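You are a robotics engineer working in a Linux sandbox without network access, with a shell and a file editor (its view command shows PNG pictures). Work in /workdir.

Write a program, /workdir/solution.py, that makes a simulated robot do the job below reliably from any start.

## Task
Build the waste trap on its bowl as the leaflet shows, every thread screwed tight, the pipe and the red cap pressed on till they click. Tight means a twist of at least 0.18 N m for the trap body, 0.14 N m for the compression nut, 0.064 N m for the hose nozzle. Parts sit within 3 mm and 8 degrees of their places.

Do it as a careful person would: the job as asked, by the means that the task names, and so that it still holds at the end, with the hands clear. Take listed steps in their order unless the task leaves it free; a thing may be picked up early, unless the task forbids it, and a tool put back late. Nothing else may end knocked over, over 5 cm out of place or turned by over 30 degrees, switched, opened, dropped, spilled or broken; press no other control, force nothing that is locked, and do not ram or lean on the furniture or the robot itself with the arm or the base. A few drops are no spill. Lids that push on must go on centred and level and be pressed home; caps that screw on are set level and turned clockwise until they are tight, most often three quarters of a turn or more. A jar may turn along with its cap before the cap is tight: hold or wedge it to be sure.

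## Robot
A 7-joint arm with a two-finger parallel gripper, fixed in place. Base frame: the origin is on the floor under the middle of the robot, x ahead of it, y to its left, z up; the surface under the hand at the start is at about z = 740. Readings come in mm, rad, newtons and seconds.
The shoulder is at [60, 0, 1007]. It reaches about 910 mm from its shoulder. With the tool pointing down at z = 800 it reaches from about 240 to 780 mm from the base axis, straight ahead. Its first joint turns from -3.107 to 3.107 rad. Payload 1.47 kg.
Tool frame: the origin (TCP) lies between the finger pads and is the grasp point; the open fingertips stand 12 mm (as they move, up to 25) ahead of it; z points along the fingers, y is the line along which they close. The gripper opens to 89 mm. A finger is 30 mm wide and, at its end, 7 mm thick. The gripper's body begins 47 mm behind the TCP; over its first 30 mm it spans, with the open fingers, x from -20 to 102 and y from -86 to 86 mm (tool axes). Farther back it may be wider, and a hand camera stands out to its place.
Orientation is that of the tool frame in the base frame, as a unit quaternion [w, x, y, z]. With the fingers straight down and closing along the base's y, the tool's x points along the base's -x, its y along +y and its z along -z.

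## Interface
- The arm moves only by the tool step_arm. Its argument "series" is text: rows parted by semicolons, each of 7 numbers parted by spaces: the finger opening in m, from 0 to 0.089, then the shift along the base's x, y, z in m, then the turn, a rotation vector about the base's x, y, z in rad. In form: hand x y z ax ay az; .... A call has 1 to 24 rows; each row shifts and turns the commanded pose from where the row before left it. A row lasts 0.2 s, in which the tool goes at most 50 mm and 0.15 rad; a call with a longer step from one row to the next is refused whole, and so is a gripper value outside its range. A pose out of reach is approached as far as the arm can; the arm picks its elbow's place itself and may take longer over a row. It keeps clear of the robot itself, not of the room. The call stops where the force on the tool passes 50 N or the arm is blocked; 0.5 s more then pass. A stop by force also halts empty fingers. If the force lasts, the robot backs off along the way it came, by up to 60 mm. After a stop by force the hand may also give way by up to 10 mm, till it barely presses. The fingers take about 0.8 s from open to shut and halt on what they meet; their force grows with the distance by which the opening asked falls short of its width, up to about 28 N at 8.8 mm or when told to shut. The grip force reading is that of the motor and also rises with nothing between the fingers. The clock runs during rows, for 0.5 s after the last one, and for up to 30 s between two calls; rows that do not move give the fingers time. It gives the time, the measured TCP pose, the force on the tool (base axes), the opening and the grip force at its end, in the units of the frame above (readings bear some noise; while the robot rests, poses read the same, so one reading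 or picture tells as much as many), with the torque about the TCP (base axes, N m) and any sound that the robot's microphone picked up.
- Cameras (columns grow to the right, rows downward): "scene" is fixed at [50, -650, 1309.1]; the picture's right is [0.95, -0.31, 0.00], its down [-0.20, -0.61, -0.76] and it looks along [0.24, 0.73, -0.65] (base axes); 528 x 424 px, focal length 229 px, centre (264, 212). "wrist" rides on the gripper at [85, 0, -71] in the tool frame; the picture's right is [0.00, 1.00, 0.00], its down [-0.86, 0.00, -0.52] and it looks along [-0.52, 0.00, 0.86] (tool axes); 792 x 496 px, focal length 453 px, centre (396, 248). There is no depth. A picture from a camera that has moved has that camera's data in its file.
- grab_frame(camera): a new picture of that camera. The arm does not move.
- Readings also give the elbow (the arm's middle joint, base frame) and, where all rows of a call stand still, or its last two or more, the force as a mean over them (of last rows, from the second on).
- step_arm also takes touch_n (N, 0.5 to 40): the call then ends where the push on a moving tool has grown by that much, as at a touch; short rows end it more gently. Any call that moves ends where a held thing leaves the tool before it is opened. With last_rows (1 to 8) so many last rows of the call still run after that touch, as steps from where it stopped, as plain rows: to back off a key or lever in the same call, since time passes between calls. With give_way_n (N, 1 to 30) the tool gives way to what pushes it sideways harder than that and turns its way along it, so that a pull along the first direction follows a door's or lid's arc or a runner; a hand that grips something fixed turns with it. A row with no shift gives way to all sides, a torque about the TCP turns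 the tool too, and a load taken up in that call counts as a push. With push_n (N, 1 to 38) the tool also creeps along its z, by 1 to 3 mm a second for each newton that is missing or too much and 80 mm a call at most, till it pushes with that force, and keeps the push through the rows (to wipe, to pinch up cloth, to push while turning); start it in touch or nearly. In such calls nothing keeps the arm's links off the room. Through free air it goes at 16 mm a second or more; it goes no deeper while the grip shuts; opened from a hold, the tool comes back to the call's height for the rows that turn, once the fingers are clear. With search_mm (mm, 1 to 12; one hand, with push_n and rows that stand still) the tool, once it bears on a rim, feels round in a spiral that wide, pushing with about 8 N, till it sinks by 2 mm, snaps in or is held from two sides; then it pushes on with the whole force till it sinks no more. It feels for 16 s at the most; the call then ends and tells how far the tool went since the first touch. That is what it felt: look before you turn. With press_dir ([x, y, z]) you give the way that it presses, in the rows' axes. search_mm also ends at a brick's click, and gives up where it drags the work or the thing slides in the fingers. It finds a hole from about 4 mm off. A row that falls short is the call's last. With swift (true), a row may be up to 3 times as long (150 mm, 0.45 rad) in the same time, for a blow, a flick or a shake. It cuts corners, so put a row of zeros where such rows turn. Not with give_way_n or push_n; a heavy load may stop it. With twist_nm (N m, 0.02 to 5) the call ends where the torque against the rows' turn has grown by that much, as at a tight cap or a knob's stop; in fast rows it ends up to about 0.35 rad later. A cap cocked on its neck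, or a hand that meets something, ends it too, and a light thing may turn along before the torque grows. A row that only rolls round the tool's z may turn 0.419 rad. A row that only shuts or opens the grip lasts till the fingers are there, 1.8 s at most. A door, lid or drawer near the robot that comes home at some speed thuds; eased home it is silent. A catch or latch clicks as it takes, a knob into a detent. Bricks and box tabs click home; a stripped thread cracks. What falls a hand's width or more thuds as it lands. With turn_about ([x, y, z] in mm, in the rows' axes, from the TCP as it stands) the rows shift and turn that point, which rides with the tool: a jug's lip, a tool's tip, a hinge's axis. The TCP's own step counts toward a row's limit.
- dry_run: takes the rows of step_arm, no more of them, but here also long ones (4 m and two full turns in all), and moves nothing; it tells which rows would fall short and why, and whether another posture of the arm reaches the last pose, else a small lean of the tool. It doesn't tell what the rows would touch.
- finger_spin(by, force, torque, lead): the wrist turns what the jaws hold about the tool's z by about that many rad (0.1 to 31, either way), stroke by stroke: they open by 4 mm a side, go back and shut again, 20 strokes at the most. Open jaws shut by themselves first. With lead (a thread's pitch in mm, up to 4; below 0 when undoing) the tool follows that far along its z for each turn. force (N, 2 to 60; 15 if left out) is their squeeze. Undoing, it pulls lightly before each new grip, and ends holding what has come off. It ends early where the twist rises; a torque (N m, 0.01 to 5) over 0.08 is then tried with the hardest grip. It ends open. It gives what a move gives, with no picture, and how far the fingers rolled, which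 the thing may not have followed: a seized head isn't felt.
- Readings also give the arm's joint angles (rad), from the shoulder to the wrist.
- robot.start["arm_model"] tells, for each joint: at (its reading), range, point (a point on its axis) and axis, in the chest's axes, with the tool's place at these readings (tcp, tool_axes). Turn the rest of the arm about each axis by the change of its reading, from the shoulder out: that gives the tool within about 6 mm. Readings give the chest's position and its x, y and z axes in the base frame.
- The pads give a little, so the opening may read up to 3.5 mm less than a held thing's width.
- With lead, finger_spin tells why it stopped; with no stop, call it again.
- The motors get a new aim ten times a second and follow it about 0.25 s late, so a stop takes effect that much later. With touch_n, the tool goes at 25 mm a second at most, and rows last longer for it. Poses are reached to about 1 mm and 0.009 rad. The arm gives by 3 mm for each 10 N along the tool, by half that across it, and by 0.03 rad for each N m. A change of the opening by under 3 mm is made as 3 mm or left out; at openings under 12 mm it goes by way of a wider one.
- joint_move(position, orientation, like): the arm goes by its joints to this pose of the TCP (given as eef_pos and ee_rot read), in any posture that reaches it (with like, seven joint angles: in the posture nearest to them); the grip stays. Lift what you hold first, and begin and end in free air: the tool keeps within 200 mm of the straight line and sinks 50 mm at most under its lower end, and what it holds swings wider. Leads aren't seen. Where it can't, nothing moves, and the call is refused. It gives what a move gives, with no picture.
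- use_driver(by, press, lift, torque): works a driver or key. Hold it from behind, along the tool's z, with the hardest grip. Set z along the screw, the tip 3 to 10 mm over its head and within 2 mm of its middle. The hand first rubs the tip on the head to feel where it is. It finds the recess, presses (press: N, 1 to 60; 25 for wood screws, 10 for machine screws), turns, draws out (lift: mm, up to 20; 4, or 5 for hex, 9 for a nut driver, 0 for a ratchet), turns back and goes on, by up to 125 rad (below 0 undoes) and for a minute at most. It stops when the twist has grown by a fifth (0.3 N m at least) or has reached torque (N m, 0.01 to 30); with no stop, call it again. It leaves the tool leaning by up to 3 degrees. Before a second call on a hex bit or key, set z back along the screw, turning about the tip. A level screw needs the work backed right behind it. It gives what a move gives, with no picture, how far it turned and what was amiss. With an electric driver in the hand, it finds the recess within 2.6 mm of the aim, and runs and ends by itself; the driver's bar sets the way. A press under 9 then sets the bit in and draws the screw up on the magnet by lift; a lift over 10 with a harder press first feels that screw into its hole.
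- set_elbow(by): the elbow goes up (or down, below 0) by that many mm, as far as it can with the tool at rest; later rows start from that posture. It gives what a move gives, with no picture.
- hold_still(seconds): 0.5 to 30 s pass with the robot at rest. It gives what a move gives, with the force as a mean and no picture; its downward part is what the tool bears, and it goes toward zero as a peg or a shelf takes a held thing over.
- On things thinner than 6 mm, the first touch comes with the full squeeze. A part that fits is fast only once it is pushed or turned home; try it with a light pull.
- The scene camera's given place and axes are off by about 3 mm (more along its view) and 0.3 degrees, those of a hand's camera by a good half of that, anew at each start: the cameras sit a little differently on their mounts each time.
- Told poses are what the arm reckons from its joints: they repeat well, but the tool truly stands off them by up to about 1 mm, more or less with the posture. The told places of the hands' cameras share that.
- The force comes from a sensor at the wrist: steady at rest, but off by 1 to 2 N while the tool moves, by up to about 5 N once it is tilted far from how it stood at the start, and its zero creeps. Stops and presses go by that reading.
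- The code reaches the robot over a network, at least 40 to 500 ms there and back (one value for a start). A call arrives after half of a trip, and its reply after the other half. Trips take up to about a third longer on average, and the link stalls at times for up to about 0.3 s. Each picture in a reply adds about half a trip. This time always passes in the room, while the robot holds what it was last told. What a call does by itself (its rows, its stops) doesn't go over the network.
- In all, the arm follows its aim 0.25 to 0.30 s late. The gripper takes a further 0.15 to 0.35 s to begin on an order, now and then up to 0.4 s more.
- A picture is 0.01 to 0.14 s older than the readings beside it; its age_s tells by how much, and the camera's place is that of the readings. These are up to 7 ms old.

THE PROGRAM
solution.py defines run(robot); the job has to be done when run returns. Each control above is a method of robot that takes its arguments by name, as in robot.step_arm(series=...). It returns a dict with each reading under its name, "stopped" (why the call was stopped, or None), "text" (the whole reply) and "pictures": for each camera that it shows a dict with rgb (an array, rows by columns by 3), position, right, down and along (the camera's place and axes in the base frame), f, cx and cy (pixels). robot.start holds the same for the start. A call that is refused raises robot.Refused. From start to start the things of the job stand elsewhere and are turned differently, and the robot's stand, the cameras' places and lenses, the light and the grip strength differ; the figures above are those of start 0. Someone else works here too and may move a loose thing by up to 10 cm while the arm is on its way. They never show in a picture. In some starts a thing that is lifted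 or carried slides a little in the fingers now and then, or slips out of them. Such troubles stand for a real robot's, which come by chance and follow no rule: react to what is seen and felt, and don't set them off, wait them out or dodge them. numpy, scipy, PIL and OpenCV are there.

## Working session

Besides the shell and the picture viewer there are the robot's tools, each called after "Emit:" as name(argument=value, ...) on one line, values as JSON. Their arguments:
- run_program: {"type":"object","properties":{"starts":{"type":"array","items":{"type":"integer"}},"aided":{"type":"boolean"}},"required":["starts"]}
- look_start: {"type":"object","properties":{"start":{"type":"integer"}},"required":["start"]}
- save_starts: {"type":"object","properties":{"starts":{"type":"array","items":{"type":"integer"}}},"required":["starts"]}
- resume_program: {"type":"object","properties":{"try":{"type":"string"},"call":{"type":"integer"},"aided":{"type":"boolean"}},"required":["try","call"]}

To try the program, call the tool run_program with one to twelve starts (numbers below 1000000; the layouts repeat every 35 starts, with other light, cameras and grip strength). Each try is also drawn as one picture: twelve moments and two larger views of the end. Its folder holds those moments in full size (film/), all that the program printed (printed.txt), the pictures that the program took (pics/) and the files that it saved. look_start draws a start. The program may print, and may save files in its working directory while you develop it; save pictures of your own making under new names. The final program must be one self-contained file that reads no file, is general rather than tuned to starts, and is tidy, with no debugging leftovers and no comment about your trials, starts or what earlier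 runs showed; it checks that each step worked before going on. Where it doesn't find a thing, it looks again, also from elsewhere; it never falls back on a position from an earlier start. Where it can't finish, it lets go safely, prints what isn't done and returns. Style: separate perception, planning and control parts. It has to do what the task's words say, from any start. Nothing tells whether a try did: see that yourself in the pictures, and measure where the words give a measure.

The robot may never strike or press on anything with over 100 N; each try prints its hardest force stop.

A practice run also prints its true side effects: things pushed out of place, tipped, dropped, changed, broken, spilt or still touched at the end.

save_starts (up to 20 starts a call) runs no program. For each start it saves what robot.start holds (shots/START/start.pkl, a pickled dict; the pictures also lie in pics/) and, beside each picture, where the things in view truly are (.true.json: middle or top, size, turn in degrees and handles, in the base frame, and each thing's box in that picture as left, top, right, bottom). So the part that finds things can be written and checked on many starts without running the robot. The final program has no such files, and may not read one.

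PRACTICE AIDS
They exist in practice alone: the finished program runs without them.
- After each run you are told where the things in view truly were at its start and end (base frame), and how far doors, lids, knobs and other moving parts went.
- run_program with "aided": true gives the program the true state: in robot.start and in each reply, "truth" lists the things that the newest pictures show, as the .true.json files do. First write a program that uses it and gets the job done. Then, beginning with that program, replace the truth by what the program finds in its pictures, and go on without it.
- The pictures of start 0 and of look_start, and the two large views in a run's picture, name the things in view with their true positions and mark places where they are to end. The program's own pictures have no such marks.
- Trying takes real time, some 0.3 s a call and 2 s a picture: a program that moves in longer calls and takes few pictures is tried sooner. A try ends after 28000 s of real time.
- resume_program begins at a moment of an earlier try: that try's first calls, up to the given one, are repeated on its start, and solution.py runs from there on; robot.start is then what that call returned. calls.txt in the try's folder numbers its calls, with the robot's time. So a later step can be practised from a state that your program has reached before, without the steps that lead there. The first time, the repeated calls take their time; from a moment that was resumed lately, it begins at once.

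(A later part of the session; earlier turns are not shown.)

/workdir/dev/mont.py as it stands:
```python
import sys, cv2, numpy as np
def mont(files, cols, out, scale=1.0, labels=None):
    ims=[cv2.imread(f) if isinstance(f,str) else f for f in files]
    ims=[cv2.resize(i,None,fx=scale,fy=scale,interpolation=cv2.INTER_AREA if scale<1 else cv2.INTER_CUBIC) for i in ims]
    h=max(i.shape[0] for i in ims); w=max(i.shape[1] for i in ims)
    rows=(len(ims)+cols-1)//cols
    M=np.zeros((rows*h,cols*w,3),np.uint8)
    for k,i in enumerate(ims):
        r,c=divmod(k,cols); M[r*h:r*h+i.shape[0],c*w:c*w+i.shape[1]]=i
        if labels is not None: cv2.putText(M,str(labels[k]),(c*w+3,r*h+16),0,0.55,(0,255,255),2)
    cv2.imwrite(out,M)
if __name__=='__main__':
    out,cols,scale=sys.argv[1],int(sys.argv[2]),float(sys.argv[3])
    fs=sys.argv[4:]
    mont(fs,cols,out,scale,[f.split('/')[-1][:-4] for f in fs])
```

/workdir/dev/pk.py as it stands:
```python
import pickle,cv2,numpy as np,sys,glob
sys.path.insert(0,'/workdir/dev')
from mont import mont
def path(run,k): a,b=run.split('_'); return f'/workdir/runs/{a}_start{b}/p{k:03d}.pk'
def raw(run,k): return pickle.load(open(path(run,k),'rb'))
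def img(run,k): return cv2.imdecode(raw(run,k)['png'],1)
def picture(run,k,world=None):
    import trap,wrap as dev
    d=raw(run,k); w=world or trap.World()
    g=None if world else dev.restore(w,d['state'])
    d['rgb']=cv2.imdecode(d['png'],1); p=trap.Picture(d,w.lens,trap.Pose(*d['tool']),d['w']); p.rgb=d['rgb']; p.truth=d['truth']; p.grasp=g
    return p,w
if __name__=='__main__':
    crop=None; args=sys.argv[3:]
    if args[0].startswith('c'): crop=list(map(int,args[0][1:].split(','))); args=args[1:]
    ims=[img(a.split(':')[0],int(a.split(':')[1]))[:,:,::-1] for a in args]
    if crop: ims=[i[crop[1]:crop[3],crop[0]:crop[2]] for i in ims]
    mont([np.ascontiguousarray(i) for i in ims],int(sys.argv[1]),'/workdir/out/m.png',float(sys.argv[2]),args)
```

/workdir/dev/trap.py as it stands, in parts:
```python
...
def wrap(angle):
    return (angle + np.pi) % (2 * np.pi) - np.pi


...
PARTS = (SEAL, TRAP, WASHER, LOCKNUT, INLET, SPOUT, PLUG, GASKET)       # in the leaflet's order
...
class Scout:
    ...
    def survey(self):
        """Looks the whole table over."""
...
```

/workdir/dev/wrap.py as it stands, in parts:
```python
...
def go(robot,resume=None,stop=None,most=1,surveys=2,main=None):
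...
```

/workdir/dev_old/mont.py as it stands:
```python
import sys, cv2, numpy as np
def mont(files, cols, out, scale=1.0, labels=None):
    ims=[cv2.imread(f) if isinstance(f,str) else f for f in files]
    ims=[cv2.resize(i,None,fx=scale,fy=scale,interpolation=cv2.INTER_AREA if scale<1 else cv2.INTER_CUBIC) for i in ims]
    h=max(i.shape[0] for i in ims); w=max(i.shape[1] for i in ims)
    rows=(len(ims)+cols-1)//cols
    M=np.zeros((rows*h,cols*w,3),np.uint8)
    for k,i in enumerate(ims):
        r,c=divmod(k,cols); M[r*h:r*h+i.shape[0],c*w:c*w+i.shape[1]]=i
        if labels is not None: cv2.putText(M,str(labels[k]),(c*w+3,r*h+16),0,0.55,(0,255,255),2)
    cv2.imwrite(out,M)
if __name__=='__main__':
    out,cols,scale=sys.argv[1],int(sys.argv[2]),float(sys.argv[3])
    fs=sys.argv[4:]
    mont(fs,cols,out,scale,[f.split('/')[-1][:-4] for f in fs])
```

```bash
cd /workdir && cat dev/src/28_world*; head -c 1500 dev/tw.py; echo; head -c 1200 dev/yw.py
```

```text
class World:
    """What is known to be on the table."""

    def __init__(self):
        self.lens = Lens()
        self.outline = None     # corners of the table top
        self.boards = []        # pairs of shape and pose: the boards and their pegs
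        self.leaflet = []       # likewise
        self.stand = None
        self.built = {}         # parts on the trap, with their poses in the stand's frame
        self.perched = {}       # likewise the part that is on the trap, but has not been found to be home yet
        self.loose = {}         # other parts, with their poses
        self.left = {}          # parts that have left the hand and not been seen since, with their poses at that time

    def tower(self):
        return [(BOWL, self.stand), (LUG, self.stand)] + [(part.shape, self.stand @ pose) for part, pose in self.built.items()]

    def slabs(self):
        """The flat things on which parts may stand."""
        return [thing for thing in self.boards if thing[0] is BOARD] + [(PLATE, self.stand)]

    def overhangs(self, points):
        """How far points lie outside each slab, seen from above."""
        return np.array([np.max(np.abs(pose.local(points))[..., :2] - shape.pieces[0].half[:2], -1) for shape, pose in self.slabs()])

    def floor(self, points):
        return TABLE + SLAB * (self.overhangs(points).min(0) < 0)

    def from_slab_edges(self, points):
        return np.abs(self.overhangs(points)).min(0)

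    def gap(self, part, pose):
        """How far a part is from anything that it could rest on: the table, the slabs and the trap."""
        points = pose.apply(part.shape.cloud(6))
        return min(clearance(points, self.slabs() + self.tower()), points[:, 2].min() - TABLE)

    def others(self, but=None):
        """The leaflet and the parts that are not home yet."""
        parts = {**self.loose, **{part: self.stand @ pose for part, pose in self.perched.items()}}
        return self.leaflet + [(part.shape, pose) for part, pose in parts.items() if part is not but]

    def covers(self, but=None):
        """The things that may hide a part, or be taken for one."""
        return self.others(but) + self.tower()

    def obstacles(self, but=None):
        return self.covers(but) + [thing for thing in self.boards if thing[0] is not BOARD]

    def top(self):
        """A height that nothing but the leaflet stands over, not even a part that has been lost from sight."""
        tops = [pose.apply(shape.cloud(8))[:, 2].max() for shape, pose in self.covers()[len(self.leaflet):]]
        return max(*tops, TABLE + SLAB + 2 * PIPE.radius)

    def whole(self):
        """The stand and the trap so far as one shape."""
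        return joined((STAND, Pose()), *((part.shape, pose) for part, pose in self.built.items() if not part.ring))

    def host(self):
        """The upper end of the trap so far as one shape, and the pose of its frame in the stand's."""
        rigid = [part for part in self.built if not part.ring]
        if not rigid:
            return STAND, Pose()
        base = [part for part in rigid if part.keyed][-1]
        frame = self.built[base]
        return joined(*((part.shape, frame.inverse() @ self.built[part]) for part in rigid[rigid.index(base):])), frame

    def home(self, part):
        """Where a part belongs, in the stand's frame. What goes on the pipe goes by the pipe as it truly stands."""
        if INLET in self.built and part is not INLET:
            return self.built[INLET] @ INLET.seat.inverse() @ part.seat
        return part.seat

    def seat(self, part):
        return self.stand @ self.home(part)

    def entered(self, part, pose):
        """Whether a part sits far enough on the trap to be screwed or pressed home from there."""
        seat = self.seat(part)
        highest = 0.6 * part.mouth if part.clicks else part.thread + 2.3 if part.aslant else part.mouth + 2
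        return flat_distance(pose.p, seat.p) < 3.5 and pose.p[2] - seat.p[2] < highest and pose.tilt < deg(25 if part.ring else 9)

    def branches(self):
        return [pose.apply(piece.cloud(8)) for part, pose in self.built.items() for piece in part.shape.pieces[1:]]

    def read_layout(self, pictures, opening):
        """Finds the table, the boards, the stand and the leaflet in a survey, and sets the camera right by them."""
        self.lens.balance(pictures)
        centre = np.mean([picture.camera.p for picture in pictures], 0)
        raised, ground = (Ground(pictures, height, centre, 900) for height in (TABLE + SLAB, TABLE))
        boards, stand = find_boards(pictures, raised), find_stand(pictures, raised, self.branches())
        if stand is None:
            return False
        self.boards, self.stand = boards, stand
        *slabs, (_, self.stand) = calibrate(self.lens, pictures, self.slabs(), opening)
        self.boards = [(shape, Pose([*slabs[k // 2][1].p[:2], TABLE], pose.R)) for k, (shape, pose) in enumerate(boards)]
        self.stand.p[2] = TABLE
        self.outline = find_table(ground, self.slabs())
        leaflet = find_leaflet(pictures, ground, self.outline)
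        self.leaflet = self.leaflet if leaflet is None else [(LEAFLET, leaflet)]
        return True

    def read_parts(self, pictures, parts):
        """Finds loose parts afresh, the large ones first so that no small one is seen in them."""
        for part in parts:
            self.loose.pop(part, None)
        for part in sorted(parts, key=lambda part: (part.ring, -part.shape.radius)):
            sighting = search(part, pictures, self)
            if sighting:
                self.loose[part] = sighting.pose

    def read_stand(self, pictures):
        """Finds the stand anew in pictures taken round its last place."""
        stand = find_stand(pictures, Ground(pictures, TABLE + SLAB, self.stand.p, 300), self.branches())
        if stand is None:
            return False
        stand, sharpness = refine(self.whole(), stand, pictures, doubt((3, 3, 1), (1e-4, 1e-4, 0.03)), (6, 4, 3, 2, 1.5))
        if sharpness > 0.25:
            self.stand = stand
        return sharpness > 0.25

    def track_stand(self, pictures, covers):
        """Follows the stand through a small shift, going by the top of the trap in the end. False if it isn't there."""
        if self.stand_has_moved(pictures):
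            return False
        firmness = doubt((3, 3, 0.5), (1e-4, 1e-4, 0.03))
        stand, sharpness = refine(self.whole(), self.stand, pictures, firmness, (10, 7, 5, 3, 2), covers)
        if sharpness < 0.2:
            return False
        shape, frame = self.host()
        top = refine(shape, stand @ frame, pictures, doubt((0.7, 0.7, 0.3), (1e-4, 1e-4, 1e-3)), (3, 2, 1.5), covers)[0]
        self.stand = top @ frame.inverse()
        return True

    def recheck(self, part, picture):
        """A loose part's pose as mended by one close picture, or None if it doesn't show there."""
        covers, pose = self.covers(part), self.loose[part]
        firmness = doubt((1.5, 1.5, 0.4), (1e-4, 1e-4, 0.03)) if pose.tilt % np.pi < 1e-2 else doubt((1.5, 1.5, 1), (0.02,) * 3)
        evidence = Evidence(picture, part, self)
        pose, sharpness = refine(part.shape, pose, [picture], firmness, (8, 6, 4, 3, 2, 1.5), covers)
        agreement, judged = evidence.agreement(pose)
        if judged > 0.25 and agreement < 0.35 and sharpness < 0.45:
            return None
        self.loose[part] = pose if sharpness > 0.2 else self.loose[part]
        return self.loose[part]

    def read_on_trap(self, part, yaw, pictures):
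        """The best sighting of a part on top of the trap, be it home or not, or None. A keyed one is likely at a yaw."""
        seat, tower = Pose(self.seat(part).p, yawed(yaw)), self.tower()
        shifts = [part.mouth * share * UP for share in np.linspace(0, 1, int(part.mouth / 8) + 2)]
        shifts += [(part.mouth + 2) * UP + 6 * out for out in heading(deg([0, 90, 180, 270]))]
        guesses = [seat.shifted(shift) for shift in shifts]
        for tilt, aside, rise in part.snags:
            guesses += [Pose(seat.p + aside * out + rise * UP, turn(tilt * np.cross(UP, out)))
                        for out in heading(np.linspace(0, 2 * np.pi, int(28 * tilt), endpoint=False))]
        found = [sight_mounted(part, guess, pictures, tower) for guess in guesses]
        found[0].merit += 0.03
        best = max(found, key=lambda sighting: sighting.merit)
        for angles in (np.arange(0, 360, 20), np.arange(-12, 13, 3)) if part.keyed else ():
            found = [sight_mounted(part, best.pose @ Pose(R=yawed(a)), pictures, tower) for a in deg(angles)]
            best = max(found, key=lambda sighting: sighting.merit)
        return best if best.merit > (0.7 if part.paint == Paint.GREY else 0.45) else None

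    def read_yaws(self, pictures):
        """Mends the yaws of the keyed parts on the trap."""
        for part, pose in self.built.items():
            if part.keyed:
                covers = [thing for thing in self.tower() if thing[0] is not part.shape]
                guesses = [self.stand @ pose @ Pose(R=yawed(a)) for a in deg([0, -4, 4])]
                fits = [refine(part.shape, guess, pictures, TURNING, (6, 4, 3, 2), covers) for guess in guesses]
                self.built[part] = Pose(pose.p, yawed(max(fits, key=lambda fit: fit[1])[0].yaw - self.stand.yaw))

    def stand_has_moved(self, pictures):
        """Whether the pictures show table where the stand's plate should be."""
        points, bare = self.stand.apply(Block((-64, 64), (-64, 64), (SLAB, SLAB + 0.1)).cloud(8)), []
        for picture in pictures:
            pixels = picture.project(points)
            u, v = np.round(pixels[picture.shows(pixels)]).astype(int).T
            bare.extend(picture.paints[v, u] == Paint.CLOTH)
        return np.sum(bare) > 8 + 0.02 * len(bare)

    def moved_parts(self, pictures, but):
        """The loose parts that the pictures should show in their places, but don't."""
        moved = []
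        for part, pose in self.loose.items():
            if part is not but:
                verdicts = [Evidence(picture, part, self).agreement(pose) for picture in pictures]
                agreements = [agreement for agreement, judged in verdicts if judged > 0.5]
                if agreements and max(agreements) < 0.3:
                    moved.append(part)
        return moved
import sys,re,glob
for d in sorted(glob.glob(f'/workdir/runs/{sys.argv[1]}_start*'),key=lambda d:int(d.split('start')[1])):
    L=open(d+'/log.txt').read().split('\n')
    for i,l in enumerate(L):
        if 'tighten() ->' in l:
            j=i-1
            while 'twist_nm' not in L[j]: j-=1
            o=[]
            for m in L[j:i]:
                if m.startswith('#'): o.append(re.search(r'j7=(\S+)',m).group(1)+':'+re.search(r'T=\[[^,]*,[^,]*, ([^\]]*)\]',m).group(1))
            print(d.split('start')[1],re.search(r'w=(\d+)',L[j]).group(1),' '.join(o))

"""true relative yaws after each part: stand, body-stand, nut-body, pipe-stand, nozzle-pipe"""
import pickle,glob,sys
W=lambda a:(a+180)%360-180
for dd in sorted(glob.glob(f'/workdir/runs/{sys.argv[1]}_start*'),key=lambda d:int(d.split('start')[1])):
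    rows=[];last=None
    def row(d,n):
        y=lambda k:d[k]['yaw'] if k in d else 0
        s=y('trap bowl stand'); return (s,W(y('trap body')-s) if n>=2 else None,W(y('compression nut')-y('trap body')) if n>=4 else None,W(y('inlet pipe')-s) if n>=5 else None,W(y('hose nozzle')-y('inlet pipe')) if n>=6 else None)
    for f in sorted(glob.glob(dd+'/p*.pk')):
        r=pickle.load(open(f,'rb')); d=r['truth']; n=len(r['state']['built'])
        if n!=last and last is not None: rows.append(row(pd,n))
        last=n; pd=d
    rows.append(row(pd,n+1))
    print(dd.split('start')[1],' | '.join(k+' '+' '.join(f'{r[i]:.0f}' for r in (rows if i else rows[:1]+rows[-1:]) if r[i] is not None) for i,k in enumerate(('stand','body','nut','pipe','nozzle'))))
```

```bash
cd /workdir && cat dev/src/50_control*
```

```text
# ======================================================================================
# Control
# ======================================================================================

class Setback(Exception):
    """A step didn't work out, and things have to be looked at anew."""


class Arm:
    """The robot's controls, in terms of poses. It keeps both the pose last asked for (aim) and the one measured."""

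    def __init__(self, robot):
        self.robot, self.clicks = robot, 0
        self.read(robot.start)
        self.aim, self.opening = self.pose, self.width

    def read(self, reply):
        w, *vector = reply['ee_rot']
        self.pose = Pose(reply['eef_pos'], Rotation.from_quat([*vector, w]).as_matrix())
        self.q, self.width, self.squeeze = np.array(reply['joint angles']), reply['grip_width'], reply['finger_force']
        self.force, self.torque = np.array(reply.get('mean force', reply['force'])), np.array(reply['wrist_torque'])

    def call(self, control, **arguments):
        try:
            reply = getattr(self.robot, control)(**arguments)
        except self.robot.Refused as refusal:
            self.aim = self.pose
            raise Setback(f'a move was refused ({refusal})') from None
        heard = ' '.join(line for line in reply['text'].splitlines() if line.startswith('heard'))
        self.clicks += 'snap' in heard or 'click' in heard
        if 'eef_pos' in reply:
            self.read(reply)
        return reply

    def follow(self, poses, **options):
        """Goes through poses, a row for each. Gives why it was stopped, or None."""
        for first in range(0, len(poses), 24):
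            rows, start = [], self.aim
            for pose in poses[first:first + 24]:
                shift, twist = np.round(pose.p - self.aim.p, 1), np.round(turn_vector(pose.R @ self.aim.R.T), 3)
                rows.append(' '.join(f'{x:.4f}' for x in (self.opening / 1000, *shift / 1000, *twist)))
                self.aim = Pose(self.aim.p + shift, turn(twist) @ self.aim.R)
            reply = self.call('step_arm', series='; '.join(rows), **options)
            stop = reply['stopped'] or ('out of reach' if 'out of reach' in reply['text'] else None)
            if stop:
                way, on_line = unit(self.aim.p - start.p), "on the row's line" in reply['text']
                self.aim = Pose(start.p + way * (way @ (self.pose.p - start.p)), self.aim.R) if on_line else self.pose
                return stop
        return None

    def trace(self, goals, stride, **options):
        """Goes straight from one pose to the next, at most so many mm a row."""
        poses = [self.aim]
        for goal in goals:
            last = poses[-1]
            shift, twist = goal.p - last.p, turn_vector(goal.R @ last.R.T)
            count = int(max(np.linalg.norm(shift) / stride, np.linalg.norm(twist) / 0.1)) + 1
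            poses += [Pose(last.p + share * shift, turn(share * twist) @ last.R) for share in np.arange(1, count + 1) / count]
        return self.follow(poses[1:], **options)

    def glide(self, goal, stride=25.0, **options):
        return self.trace([goal], stride, **options)

    def shift(self, by, stride=25.0, **options):
        return self.glide(self.aim.shifted(by), stride, **options)

    @property
    def empty(self):
        return self.width < 1.2 or self.squeeze < 4

    def rest(self, rows=2):
        self.follow([self.aim] * rows)
        return self.force

    def set_opening(self, opening):
        if abs(opening - self.opening) > 0.1:
            self.opening = np.clip(opening, 0, 89)
            self.rest(1)

    def go_by_joints(self, tool, q):
        *vector, w = Rotation.from_matrix(tool.R).as_quat()
        stop = self.call('joint_move', position=tool.p.tolist(), orientation=[w, *vector], like=q.tolist())['stopped']
        self.aim = self.pose if stop else tool
        return stop

    def spin(self, angle, twist, pitch):
        """Screws on with the hardest grip, and ends open. Gives whether the twist came up to the one asked for."""
        reply = self.call('finger_spin', by=angle, force=60, torque=twist, lead=pitch)
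        self.aim, self.opening = self.pose, self.width
        return 'rose to the torque' in reply['text']

    def frame(self):
        return self.call('grab_frame', camera='wrist')['pictures']['wrist']


class Hand:
    """What the arm does with things: carrying, gripping, setting down, screwing and pressing."""

    ROLL_LIMIT = 2.9        # of the last joint
    BRISK = 0.145           # how far the hand turns in a row where a thread runs free
    LAST_TURN = 1.3         # the roll that is kept in hand for tightening
    REGRIP = 9.0            # how much wider than a part the fingers open between two strokes

    def __init__(self, arm, planner):
        self.arm, self.planner, self.world = arm, planner, planner.world
        self.grasp = None

    @property
    def held(self):
        """The pose of the part in the hand."""
        return self.arm.pose @ self.grasp.hold

    @property
    def upright(self):
        return angle_between(self.arm.pose.axis, -UP) < deg(6)

    # ---- moving

    def travel(self, tool, q=None):
        """Goes to a tool pose by a way that is clear of everything. A hand that is hemmed in edges out first."""
        arm, planner = self.arm, self.planner
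        q = planner.chain.solve(Pose.stack([tool]))[0][0] if q is None else q
        for _ in range(3):
            if self.grasp and self.carry(tool, q) or self.go_over(tool, q):
                return
            arm.shift(planner.way_out(arm.pose, arm.opening, self.grasp), 4, touch_n=8)
            self.check_hold()
        planner.failed.append(tool)
        raise Setback('there is no clear way')

    def carry(self, tool, q):
        """Carries the held part low and slowly, so that it has not far to fall. False if that doesn't get it there."""
        arm = self.arm
        way = self.planner.low_way(arm.aim, arm.q, tool, q, self.grasp)
        if way is None:
            return False
        stop = arm.trace(way, 40, touch_n=8)
        self.check_hold()
        if stop:
            nearest = np.argmin([np.linalg.norm(pose.p - arm.pose.p) for pose in way])
            arm.glide(way[max(nearest - 1, 0)], 8)
        return not stop

    def go_over(self, tool, q):
        """Goes high over everything: by the joints, or where that is refused in rows along the same way. False if there is none."""
        arm, chain = self.arm, self.planner.chain
        route = self.planner.route(arm.q, q, arm.opening, self.grasp)
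        for posture in route or ():
            goal = tool if posture is route[-1] else chain.forward(posture)[0][0]
            try:
                stop = arm.go_by_joints(goal, posture)
            except Setback:
                stop = arm.trace([*chain.forward(np.linspace(arm.q, posture, 12)[1:-1])[0], goal], 25)
            self.check_hold()
            if stop:
                self.planner.failed.append(tool)
                raise Setback(f'the arm was stopped on its way ({stop})')
        return route is not None

    def picture(self, past_load=False):
        self.arm.rest(1)
        self.check_hold()
        load = joined((self.grasp.part.shape, self.grasp.hold)) if past_load and self.grasp else None
        return Picture(self.arm.frame(), self.world.lens, self.arm.pose, self.arm.width, load)

    def withdraw(self, by=STANDOFF):
        self.arm.glide(self.arm.aim.backed(min(by, 12)), 4)
        if by > 12:
            self.arm.glide(self.arm.aim.backed(by - 12))

    def back_off(self):
        """Gets the hand, and what it holds, away from whatever is close to it."""
        arm, grasp = self.arm, self.grasp
        below, beside = self.planner.hand_room(Pose.stack([arm.pose]), arm.width)
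        if grasp and clearance(self.held.apply(grasp.part.shape.cloud(8)), self.world.tower()) < 5:
            arm.shift((grasp.part.mouth + 10) * UP, 4, touch_n=20)
        elif not grasp and (below < 12 or beside < 20):
            self.withdraw(40)

    # ---- gripping

    def holds(self, grasp):
        return not self.arm.empty and grasp.width - 4 < self.arm.width < grasp.width + 2.5

    def check_hold(self):
        arm, grasp = self.arm, self.grasp
        if grasp is None or self.holds(grasp):
            return
        arm.rest(4)
        if arm.empty:
            self.world.left[grasp.part], self.grasp = self.held, None
            raise Setback('it has left the fingers')
        if not self.holds(grasp):
            grasp.width, grasp.opening = arm.width + 1, max(grasp.opening, arm.width + 9)
            raise Setback('it has shifted in the fingers')

    def squeeze(self, grasp):
        self.arm.set_opening(grasp.width - WALL_SQUEEZE if grasp.part.ring else 0)
        return self.holds(grasp)

    def feel(self, goal, stride, force, expected):
        """Goes toward a goal till something is felt. A touch well short of where it is expected may be noise, and is tried again."""
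        arm, way = self.arm, unit(goal.p - self.arm.aim.p)
        for _ in range(4):
            start = arm.pose.p
            felt = arm.glide(goal, stride, touch_n=force)
            if not felt or (expected.p - arm.pose.p) @ way < 1.5 or (arm.pose.p - start) @ way < 1:
                break
        return felt

    def close_on(self, grasp, pose):
        """Goes in from the standoff and shuts the fingers on a part. Inside a soft ring, a finger feels for the floor."""
        arm, tool, wall = self.arm, grasp.tool(pose), grasp.by_wall
        near, past = (tool.shifted(8 * pose.axis), tool.shifted(-3.5 * pose.axis)) if wall else (tool.backed(10), tool)
        felt = arm.glide(near, 5, touch_n=6) or self.feel(past, 0.8 if wall else 2, 1.5 if wall else 4, tool)
        if felt and (tool.p - arm.pose.p) @ tool.axis > 2.8 or not self.squeeze(grasp):
            arm.set_opening(grasp.opening)
            self.withdraw()
            self.planner.failed.append(tool.backed(STANDOFF))
            raise Setback('the fingers missed it')
        self.grasp = Grasp(grasp.part, grasp.hold if wall and felt else arm.pose.inverse() @ pose, grasp.width, grasp.opening)

    def lift(self):
        """Draws the part off its peg, if it is on one, and up."""
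        part, way = self.grasp.part, self.planner.way_up(self.grasp, self.held)
        self.world.loose.pop(part, None)
        self.world.perched.pop(part, None)
        self.arm.shift(way, 4)
        self.check_hold()

    def let_go(self):
        """Opens and withdraws. A soft ring may cling to the finger inside it; then it is gripped again."""
        arm, grasp = self.arm, self.grasp
        if grasp is None:
            return
        self.world.left[grasp.part], self.grasp = self.held, None
        arm.set_opening(grasp.width + 12 if grasp.by_wall else grasp.opening)
        if grasp.by_wall:
            self.withdraw(14)
            self.grasp = grasp if self.squeeze(grasp) else None
        self.withdraw(STANDOFF - 25 * grasp.part.ring)

    def set_down(self, rest):
        """Lowers the held part onto the table till it, or a finger, touches, and lets go."""
        part = self.grasp.part
        self.touch_down(self.grasp.tool(rest).shifted(MOST_DROP * UP), 2, MOST_DROP + 12)
        self.let_go()
        if self.grasp is None:
            self.world.loose[part] = rest

    def shove(self, tool, shift):
        """Goes in from the standoff with the fingers shut, feels for the floor, and sweeps along just over it."""
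        arm = self.arm
        felt = arm.glide(tool.backed(10), 5, touch_n=6) or arm.glide(tool, 1, touch_n=3) or arm.shift(-4 * UP, 0.8, touch_n=2)
        if not felt or np.linalg.norm(arm.pose.p - tool.p) < 5:
            arm.shift(1.2 * UP)
            arm.shift(shift, 4, touch_n=6)
            arm.shift(-2 * unit(shift))
        self.withdraw()

    # ---- pressing

    def press(self, force, floor, till_click=False):
        """Pushes straight down in small steps, up to a force or till the TCP is down at a height, and eases off.

        The arm yields aslant under a load, so each step leads against that, and gives way to any push from the side.
        Gives the greatest force.
        """
        arm = self.arm
        zero, start, clicks = arm.rest(), arm.aim, arm.clicks
        slant, most = self.planner.chain.yielding(arm.q), 0.0
        for _ in range(70):
            load = arm.force - zero
            most = max(most, load[2])
            if load[2] > force or arm.pose.p[2] < floor or (till_click and arm.clicks > clicks):
                break
            step = 0.25 * load * [1, 1, 0] - np.clip(0.45 * (force - load[2]), 0.7, 2.0) * (slant if load[2] > 1 else UP)
            righted = turn(0.5 * turn_vector(start.R @ arm.pose.R.T) * (load[2] > 5))
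            if arm.follow([Pose(arm.aim.p + step, righted @ arm.aim.R)]):
                break
        if most > 5:
            arm.glide(Pose(arm.pose.p, start.R), 5)
        return most

    def touch_down(self, tool, force, reach):
        """Comes down on a tool pose, and past it by a reach. Gives how far over the pose something was felt, or None."""
        arm = self.arm
        arm.glide(tool.shifted(5 * UP), 3, touch_n=force + 2)
        felt = self.feel(tool.shifted(-reach * UP), 1, force, tool)
        self.check_hold()
        return arm.pose.p[2] - tool.p[2] if felt else None

    def spread(self, tool, opening):
        """Feels for a rim with the fingertips and parts them. If a ring has caught there, they stroke it off outward."""
        arm = self.arm
        over = self.touch_down(tool, 2, 1)
        if over is not None and over > 1:
            arm.shift(-UP)
            for wider in np.linspace(arm.opening, opening, 4)[1:]:
                sink, arm.opening = fingertip(arm.opening) - fingertip(wider), wider
                arm.follow([arm.aim.shifted(-sink * UP)] * 2)
        arm.set_opening(opening)

    # ---- screwing

    def turn_by(self, angle, stride, axis, lead, **options):
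        """Turns the hand about an upright axis, clockwise from above, and sinks by the lead (mm for each rad)."""
        count = int(abs(angle) / stride - 1e-6) + 1
        start, roll = self.arm.aim, self.arm.q[6]
        poses = [start.turned(yawed(-a), axis).shifted(-lead * a * UP) for a in angle * np.arange(1, count + 1) / count]
        stop = self.arm.follow(poses, **options)
        return self.arm.q[6] - roll, stop

    def regrip(self, axis, roll):
        """Opens, brings the last joint to a roll, and grips again with the TCP on the axis."""
        arm, grasp, held = self.arm, self.grasp, self.held
        arm.set_opening(grasp.width + self.REGRIP)
        arm.glide(Pose([*axis[:2], arm.pose.p[2]], swing(arm.aim.axis, -UP) @ arm.aim.R))
        self.turn_by(roll - arm.q[6], 0.4, arm.aim.p, 0)
        arm.set_opening(0)
        grasp.hold = arm.pose.inverse() @ held
        self.check_hold()

    def screw(self, free):
        """Screws the held part on: briskly for an angle that is known to be free, then with care. Gives whether it came tight."""
        arm, part = self.arm, self.grasp.part
        axis, lead = self.held.p, part.thread / THREAD_ANGLE
        low, high = self.planner.free_roll(arm.pose, arm.q, self.grasp, self.ROLL_LIMIT)
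        while free > 0.1:
            if arm.q[6] > high - 0.45:
                self.regrip(axis, low)
            done, stop = self.turn_by(min(free, high - arm.q[6]), self.BRISK, axis, lead, twist_nm=part.firm)
            free = 0 if stop else free - max(done, 0.1)
        for _ in range(20):
            if arm.q[6] > high - self.LAST_TURN:
                self.regrip(axis, (low + high - self.LAST_TURN) / 2)
            if self.tighten(part):
                return True
        return False

    def tighten(self, part):
        """Turns a part on a little, and firmly home if it is then tight. Gives whether it is.

        The firm twist is tried in short turns, since the stand may slip round before it is reached.
        """
        spin = functools.partial(self.arm.spin, pitch=2 * np.pi * part.thread / THREAD_ANGLE)
        if not spin(0.6, 1.15 * part.twist):
            return False
        spin(0.25, part.firm)
        return spin(0.25, part.firm) or spin(0.15, 1.15 * part.twist)

    def unscrew(self):
        """Undoes the held part, stroke by stroke, till it comes away at a light pull."""
        arm, part = self.arm, self.grasp.part
        axis, lead = self.held.p, part.thread / THREAD_ANGLE
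        low, high = self.planner.free_roll(arm.pose, arm.q, self.grasp, self.ROLL_LIMIT)
        for angle in (THREAD_ANGLE + 0.8, np.pi, np.pi):
            while angle > 0.1:
                if arm.q[6] < low + 0.45:
                    self.regrip(axis, high)
                angle += min(self.turn_by(-min(angle, arm.q[6] - low), self.BRISK, axis, lead)[0], -0.1)
            start = arm.aim
            if not arm.shift(6 * UP, 1, touch_n=4):
                return self.lift()
            arm.glide(start, 2)
        raise Setback('it does not come undone')
```

```bash
cd /workdir && cat > solution.py <<'F'
import sys; sys.path.insert(0,'/workdir/dev')
import wrap
from trap import *
def main(job):
    w=job.world
    for p in PARTS[:3]: w.built[p]=p.seat
    job.scout.survey()
    job.run()
def run(robot): wrap.go(robot,main=main,stop='inlet pipe',most=0,surveys=2)
F
ls runs/*/ck3.pk | wc -l; ls runs/*/ck3.pk | sed 's/.*start//; s/\/.*//' | awk '{print $1%35}' | sort -n | uniq | tr '\n' ' '
```

```text
74
0 1 2 3 4 5 6 7 8 9 10 11 12 13 14 15 16 17 18 19 20 21 22 23 24 25 26 27 28 29 30 31 32 33 34 
```

Emit:
resume_program(try="067_start236", call=346, aided=true)

```text
start 236: the program crashed; ended at 841 s after 0 calls; force stops 0; side effects: none; picture: runs/069_start236/film.png
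truly, at the start (base frame, mm): trap bowl stand middle [285.0, 472.0, 770.0], turned -67.0 degrees; sealing ring middle [131.0, 596.0, 768.0], turned -35.0 degrees; compression washer middle [48.0, 652.0, 769.0], turned -35.0 degrees; flat washer middle [529.0, 217.0, 768.0], turned -42.0 degrees; trap body middle [204.0, 666.0, 787.0], turned -127.0 degrees; compression nut middle [236.0, 787.0, 759.0], turned -27.0 degrees; inlet pipe middle [433.0, 265.0, 771.0], turned 89.0 degrees; hose nozzle middle [639.0, 233.0, 757.0], turned -6.0 degrees; blanking cap middle [360.0, 256.0, 746.0], turned 175.0 degrees; trap parts board middle [129.0, 682.0, 754.0], turned -35.0 degrees
truly, at the end (base frame, mm): trap bowl stand middle [285.0, 472.0, 770.0], turned -67.0 degrees; compression washer middle [285.0, 472.0, 860.0], turned -61.0 degrees; flat washer middle [529.0, 217.0, 768.0], turned -42.0 degrees; trap body middle [297.0, 478.0, 825.0], turned -62.0 degrees; compression nut middle [310.0, 836.0, 749.0], turned -22.0 degrees; inlet pipe middle [433.0, 265.0, 771.0], turned 89.0 degrees; hose nozzle middle [639.0, 233.0, 757.0], turned -6.0 degrees; blanking cap middle [360.0, 256.0, 746.0], turned 175.0 degrees; trap parts board middle [126.0, 679.0, 754.0], turned -36.0 degrees; trap leaflet middle [537.0, 701.0, 873.0], turned -44.0 degrees
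Traceback (most recent call last):
  File "solution.py", line 9, in run
    def run(robot): wrap.go(robot,main=main,stop='inlet pipe',most=0,surveys=2)
                    ^^^^^^^
AttributeError: 'function' object has no attribute 'go'
```

```bash
cd /workdir && cat > solution.py <<'F'
import sys; sys.path.insert(0,'/workdir/dev')
import wrap
from trap import PARTS
def main(job):
    w=job.world
    for p in PARTS[:3]: w.built[p]=p.seat
    job.scout.survey()
    job.run()
def run(robot): wrap.go(robot,main=main,stop='inlet pipe',most=0,surveys=2)
F
```

```text
(no output)
```

Emit:
resume_program(try="067_start236", call=346, aided=true)

```text
start 236: the program ran to its end; ended at 909 s after 44 calls; force stops 0; side effects: none; picture: runs/070_start236/film.png
truly, at the start (base frame, mm): trap bowl stand middle [285.0, 472.0, 770.0], turned -67.0 degrees; sealing ring middle [131.0, 596.0, 768.0], turned -35.0 degrees; compression washer middle [48.0, 652.0, 769.0], turned -35.0 degrees; flat washer middle [529.0, 217.0, 768.0], turned -42.0 degrees; trap body middle [204.0, 666.0, 787.0], turned -127.0 degrees; compression nut middle [236.0, 787.0, 759.0], turned -27.0 degrees; inlet pipe middle [433.0, 265.0, 771.0], turned 89.0 degrees; hose nozzle middle [639.0, 233.0, 757.0], turned -6.0 degrees; blanking cap middle [360.0, 256.0, 746.0], turned 175.0 degrees; trap parts board middle [129.0, 682.0, 754.0], turned -35.0 degrees
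truly, at the end (base frame, mm): trap bowl stand middle [285.0, 472.0, 770.0], turned -67.0 degrees; compression washer middle [285.0, 472.0, 860.0], turned -61.0 degrees; flat washer middle [529.0, 217.0, 768.0], turned -42.0 degrees; trap body middle [297.0, 478.0, 825.0], turned -62.0 degrees; compression nut middle [310.0, 836.0, 749.0], turned -22.0 degrees; inlet pipe middle [433.0, 265.0, 771.0], turned 89.0 degrees; hose nozzle middle [639.0, 233.0, 757.0], turned -6.0 degrees; blanking cap middle [360.0, 256.0, 746.0], turned 175.0 degrees; trap parts board middle [126.0, 679.0, 754.0], turned -36.0 degrees; trap leaflet middle [537.0, 701.0, 873.0], turned -44.0 degrees
compression nut: there is no way to grip it
ABORT
```

```bash
cd /workdir && cp dev/fallback_067.py solution.py; grep '^==' runs/070_start236/log.txt | cut -c1-220; ls runs/070_start236/*.pk | tail -3; python3 dev/pk.py 2 0.8 070_236:12 070_236:13; sed -n 1,200p dev/src/10_shapes*
```

```text
== survey() #0 t=0
==   read_layout([pic1 pic2 pic3 pic4 ..] 88.8) -> True  cpu3
==   search(inlet pipe [pic1 pic2 pic3 pic4 ..]) -> S(<[478.4 290.8 771.2] t84.2 y-91.1> o0.95 s0.68 m1.26) mid[433.2 266.4 770.9] true@0:[433.0, 265.0, 771.0] t84 y89.0 z[729.0, 812.0] cpu3
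==   search(compression nut [pic1 pic2 pic3 pic4 ..]) -> S(<[310.9 838.1 740.8] t0.0 y5.7> o0.93 s0.64 m1.67) mid[311.  838.1 749.8] true@0:[310.0, 836.0, 749.0] t0 y-22.0 z[740.0, 758.0]
==   search(hose nozzle [pic1 pic2 pic3 pic4 ..]) -> S(<[639.2 234.3 740.1] t0.0 y-10.2> o0.83 s0.62 m1.34) mid[639.2 234.3 757.1] true@0:[639.0, 233.0, 757.0] t0 y-6.0 z[740.0, 774.0]
==   search(red cap [pic1 pic2 pic3 pic4 ..]) -> S(<[359.9 257.4 740. ] t0.0 y-0.9> o0.94 s0.74 m1.45) mid[359.9 257.4 746.5] true@0:[360.0, 256.0, 746.0] t0 y175.0 z[740.0, 753.0]
==   search(flat washer [pic1 pic2 pic3 pic4 ..]) -> S(<[529.2 218.1 765.6] t0.0 y-5.5> o0.92 s0.76 m1.60) mid[529.2 218.1 767.6] true@0:[529.0, 217.0, 768.0] t0 y-42.0 z[766.0, 770.0]
== ======== compression nut call 34 cpu 14
== find_loose(compression nut) #34 t=882
==   search(compression nut [pic12 pic13]) -> S(<[310.3 836.5 740.8] t0.0 y10.6> o0.96 s0.49 m1.50) mid[310.5 836.5 749.8] true@0:[310.0, 836.0, 749.0] t0 y-22.0 z[740.0, 758.0]
== find_loose -> <[310.3 836.5 740.8] t0.0 y10.6> 
== transfer() -> None 
== shove(compression nut) #44 t=909
==   shove(compression nut <[310.3 836.5 740.8] t0.0 y10.6> [ 1.4  1.  -0.   0.9 -0.2  0.8 -1. ]) -> None  cpu18
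== shove SETBACK there is no way to grip it
== ABORT
== END t=909 cpu=36
runs/070_start236/p011.pk
runs/070_start236/p012.pk
runs/070_start236/p013.pk


# ======================================================================================
# Shapes: what the things on the table look like
# ======================================================================================

def box_distance(*overhangs):
    """Signed distance from a box, given how far the points stand out along each of its axes."""
    return np.sqrt(sum(np.maximum(d, 0) ** 2 for d in overhangs)) + np.minimum(np.max(overhangs, 0), 0)


class Lathe:
    """A body of revolution about its frame's z.

    The profile is a closed list of (radius, height) that runs outward along the bottom,
    up the outside and back down the bore.
    """

    def __init__(self, profile, frame=None):
        self.frame = frame or Pose()
        self.a = np.array(profile, float)
        self.b = np.roll(self.a, -1, 0)
        along = unit(self.b - self.a)
        self.normal = np.column_stack([along[:, 1], -along[:, 0]])
        outer = self.normal[:, 0] > 0.3
        self.drums = np.column_stack([np.maximum(self.a, self.b)[:, 0], self.a[:, 1], self.b[:, 1]])[outer]

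    def cloud(self, spacing):
        """Points all over the surface."""
        rings = []
        for a, b in zip(self.a, self.b):
            for r, z in np.linspace(a, b, int(np.linalg.norm(b - a) / spacing) + 1, endpoint=False):
                rings.append(r * heading(np.linspace(0, 2 * np.pi, int(2 * np.pi * r / spacing) + 1, endpoint=False)) + z * UP)
        return self.frame.apply(np.concatenate(rings))

    def distance(self, points):
        """Signed distance from the body with its bore filled in."""
        local = self.frame.local(points)
        r, z = np.hypot(local[..., 0], local[..., 1]), local[..., 2]
        return np.min([box_distance(r - radius, np.maximum(low - z, z - high)) for radius, low, high in self.drums], 0)

    def edges(self, eye, spacing):
        """Rims and flanks that face the eye: points, tangents and outward normals."""
        eye = self.frame.local(eye)
        found = []
        for (r, z), after, before in zip(self.a, self.normal, np.roll(self.normal, 1, 0)):
            if r < 0.5:
                continue
            out = heading(np.linspace(0, 2 * np.pi, max(12, int(2 * np.pi * r / spacing)), endpoint=False))
            points = r * out + z * UP
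            n1, n2 = before[0] * out + before[1] * UP, after[0] * out + after[1] * UP
            seen1, seen2 = (np.sum(n * (eye - points), 1) > 0 for n in (n1, n2))
            convex = before[0] * after[1] - before[1] * after[0] > 0
            keep = ((seen1 ^ seen2) & convex) | (seen1 & seen2 & (before @ after < 0.8))
            found.append((points[keep], np.cross(UP, out)[keep], unit(n1 + n2)[keep]))
        for a, b, (nr, nz) in zip(self.a, self.b, self.normal):
            count = int(np.linalg.norm(b - a) / spacing)
            cosine = (a[0] - nz * (eye[2] - a[1]) / max(nr, 1e-6)) / max(np.hypot(*eye[:2]), 1e-6)
            if nr < 0.3 or count == 0 or abs(cosine) >= 1:
                continue
            rz = a + (b - a) * ((np.arange(count) + 0.5) / count)[:, None]
            for side in (-1, 1):
                out = heading(bearing(eye) + side * np.arccos(cosine))
                tangent, normal = nr * UP - nz * out, nr * out + nz * UP
                found.append((rz[:, :1] * out + rz[:, 1:] * UP, np.tile(tangent, (count, 1)), np.tile(normal, (count, 1))))
        points, tangents, normals = (np.concatenate(column) for column in zip(*found))
        return self.frame.apply(points), tangents @ self.frame.R.T, normals @ self.frame.R.T

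    def hits(self, starts, ends):
        """Whether each line from a start to an end meets the surface."""
        o = self.frame.local(starts)[:, None]
        d = self.frame.local(ends).reshape(-1, 1, 3) - o
        (nr, nz), (ra, za), span = self.normal.T, self.a.T, self.b - self.a
        level = nr * ra + nz * (za - o[..., 2])
        a = nr ** 2 * np.sum(d[..., :2] ** 2, -1) - (nz * d[..., 2]) ** 2
        b = nr ** 2 * np.sum(o[..., :2] * d[..., :2], -1) + level * nz * d[..., 2]
        c = nr ** 2 * np.sum(o[..., :2] ** 2, -1) - level ** 2
        root = b * b - a * c
        real = (root >= 0) | (np.abs(nr) < 1e-6)
        root, a = np.sqrt(np.maximum(root, 0)), np.where(np.abs(a) < 1e-9, 1e-9, a)
        met = np.zeros(len(o), bool)
        for t in ((-b - root) / a, (-b + root) / a):
            spot = o + t[..., None] * d
            dr, dz = np.hypot(spot[..., 0], spot[..., 1]) - ra, spot[..., 2] - za
            share = (dr * span[:, 0] + dz * span[:, 1]) / np.sum(span ** 2, 1)
            met |= np.any(real & (t > 0) & (t < 1) & (share >= 0) & (share <= 1) & (np.abs(dr * nr + dz * nz) < 0.02), 1)
        return met


class Block:
    """A box that spans the given ranges of its frame's x, y and z."""

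    def __init__(self, xs, ys, zs, frame=None):
        spans = np.array([xs, ys, zs], float)
        self.frame = (frame or Pose()) @ Pose(spans.mean(1))
        self.half = np.abs(spans[:, 1] - spans[:, 0]) / 2

    def cloud(self, spacing):
        ticks = [np.linspace(-h, h, int(np.ceil(2 * h / spacing)) + 1) for h in self.half]
        grid = np.stack(np.meshgrid(*ticks), -1).reshape(-1, 3)
        return self.frame.apply(grid[np.any(np.abs(grid) > self.half - 1e-6, 1)])

    def distance(self, points):
        return box_distance(*np.moveaxis(np.abs(self.frame.local(points)) - self.half, -1, 0))

    def edges(self, eye, spacing):
        eye, axes, found = self.frame.local(eye), np.eye(3), []
        for k, s1, s2 in itertools.product(range(3), (-1, 1), (-1, 1)):
            n1, n2 = s1 * axes[k - 1], s2 * axes[k - 2]
            middle = (n1 + n2) * self.half
            if max(n1 @ (eye - middle), n2 @ (eye - middle)) > 0:
                count = int(2 * self.half[k] / spacing)
                points = middle + np.outer((np.arange(count) + 0.5) / max(count, 1) * 2 - 1, axes[k] * self.half)
                found.append((points, np.tile(axes[k], (count, 1)), np.tile(unit(n1 + n2), (count, 1))))
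        points, tangents, normals = (np.concatenate(column) for column in zip(*found))
        return self.frame.apply(points), tangents @ self.frame.R.T, normals @ self.frame.R.T

    def hits(self, starts, ends):
        o = self.frame.local(starts)
        d = self.frame.local(ends) - o
        d = np.where(np.abs(d) < 1e-9, 1e-9, d)
        near, far = (-np.sign(d) * self.half - o) / d, (np.sign(d) * self.half - o) / d
        return np.maximum(near.max(1), 0) < np.minimum(far.min(1), 1)


class Shape:
    """A thing made of lathes and blocks, with its origin in the middle of its foot and z up its axis."""

    def __init__(self, *pieces):
        self.pieces = pieces
        points = np.concatenate([piece.cloud(8) for piece in pieces])
        self.middle = (points.min(0) + points.max(0)) / 2
        self.radius = np.linalg.norm(points - self.middle, axis=1).max()
        self.height = points[:, 2].max()
        self.clouds = {}

    def cloud(self, spacing):
        if spacing not in self.clouds:
            self.clouds[spacing] = np.concatenate([piece.cloud(spacing) for piece in self.pieces])
        return self.clouds[spacing]

    def distance(self, points):
        return np.min([piece.distance(points) for piece in self.pieces], 0)

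    def hides(self, points, eye):
        return np.any([piece.hits(points, eye) for piece in self.pieces], 0)

    def edges(self, eye, spacing):
        """Points, tangents and outward normals of the edges that show from the eye."""
        columns = zip(*(piece.edges(eye, spacing) for piece in self.pieces))
        points, tangents, normals = (np.concatenate(column) for column in columns)
        seen = ~self.hides(points + 0.15 * normals, eye)
        return points[seen], tangents[seen], normals[seen]

    def outline(self, eye, spacing):
        """Points of the edges behind which the background shows."""
        points, _, normals = self.edges(eye, spacing)
        beside = points + 0.3 * normals
        return points[~self.hides(beside, 2 * beside - eye)]


def joined(*things):
    """One shape from pairs of shape and pose."""
    pieces = []
    for shape, pose in things:
        for piece in map(copy.copy, shape.pieces):
            piece.frame = pose @ piece.frame
            pieces.append(piece)
    return Shape(*pieces)


def clearance(points, things, limit=60.0):
    """For each set of points, the least distance to any of the things, up to a limit."""
    least = np.full(points.shape[:-1], limit)
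    for shape, pose in things:
        near = np.sum((points - pose.apply(shape.middle)) ** 2, -1) < (shape.radius + limit) ** 2
        if near.any():
            least[near] = np.minimum(least[near], shape.distance(pose.local(points[near])))
    return least.min(-1)


def sideways(height):
    """The frame of a lathe whose axis runs along x at this height."""
    return Pose([0, 0, height], pitched(deg(90)))


def peg(x, y, *steps):
    """A peg on a parts board, from its steps' radii and top heights."""
    profile, floor = [(0, SLAB)], SLAB
    for radius, top in steps:
        profile += [(radius, floor), (radius, top)]
        floor = top
    return Lathe(profile + [(0, floor)], Pose([x, y, 0]))


TABLE = 740.0       # height of the table top
SLAB = 12.0         # thickness of the boards and of the stand's plate

BOWL = Shape(Lathe([(0, 12), (28.9, 12), (28.9, 27.9), (37.9, 27.9), (37.9, 28), (28.9, 28), (28.9, 46), (23.8, 46),
                    (23.8, 60.2), (23, 61), (20.8, 61), (20.8, 19.6), (0, 19.6)]))
```

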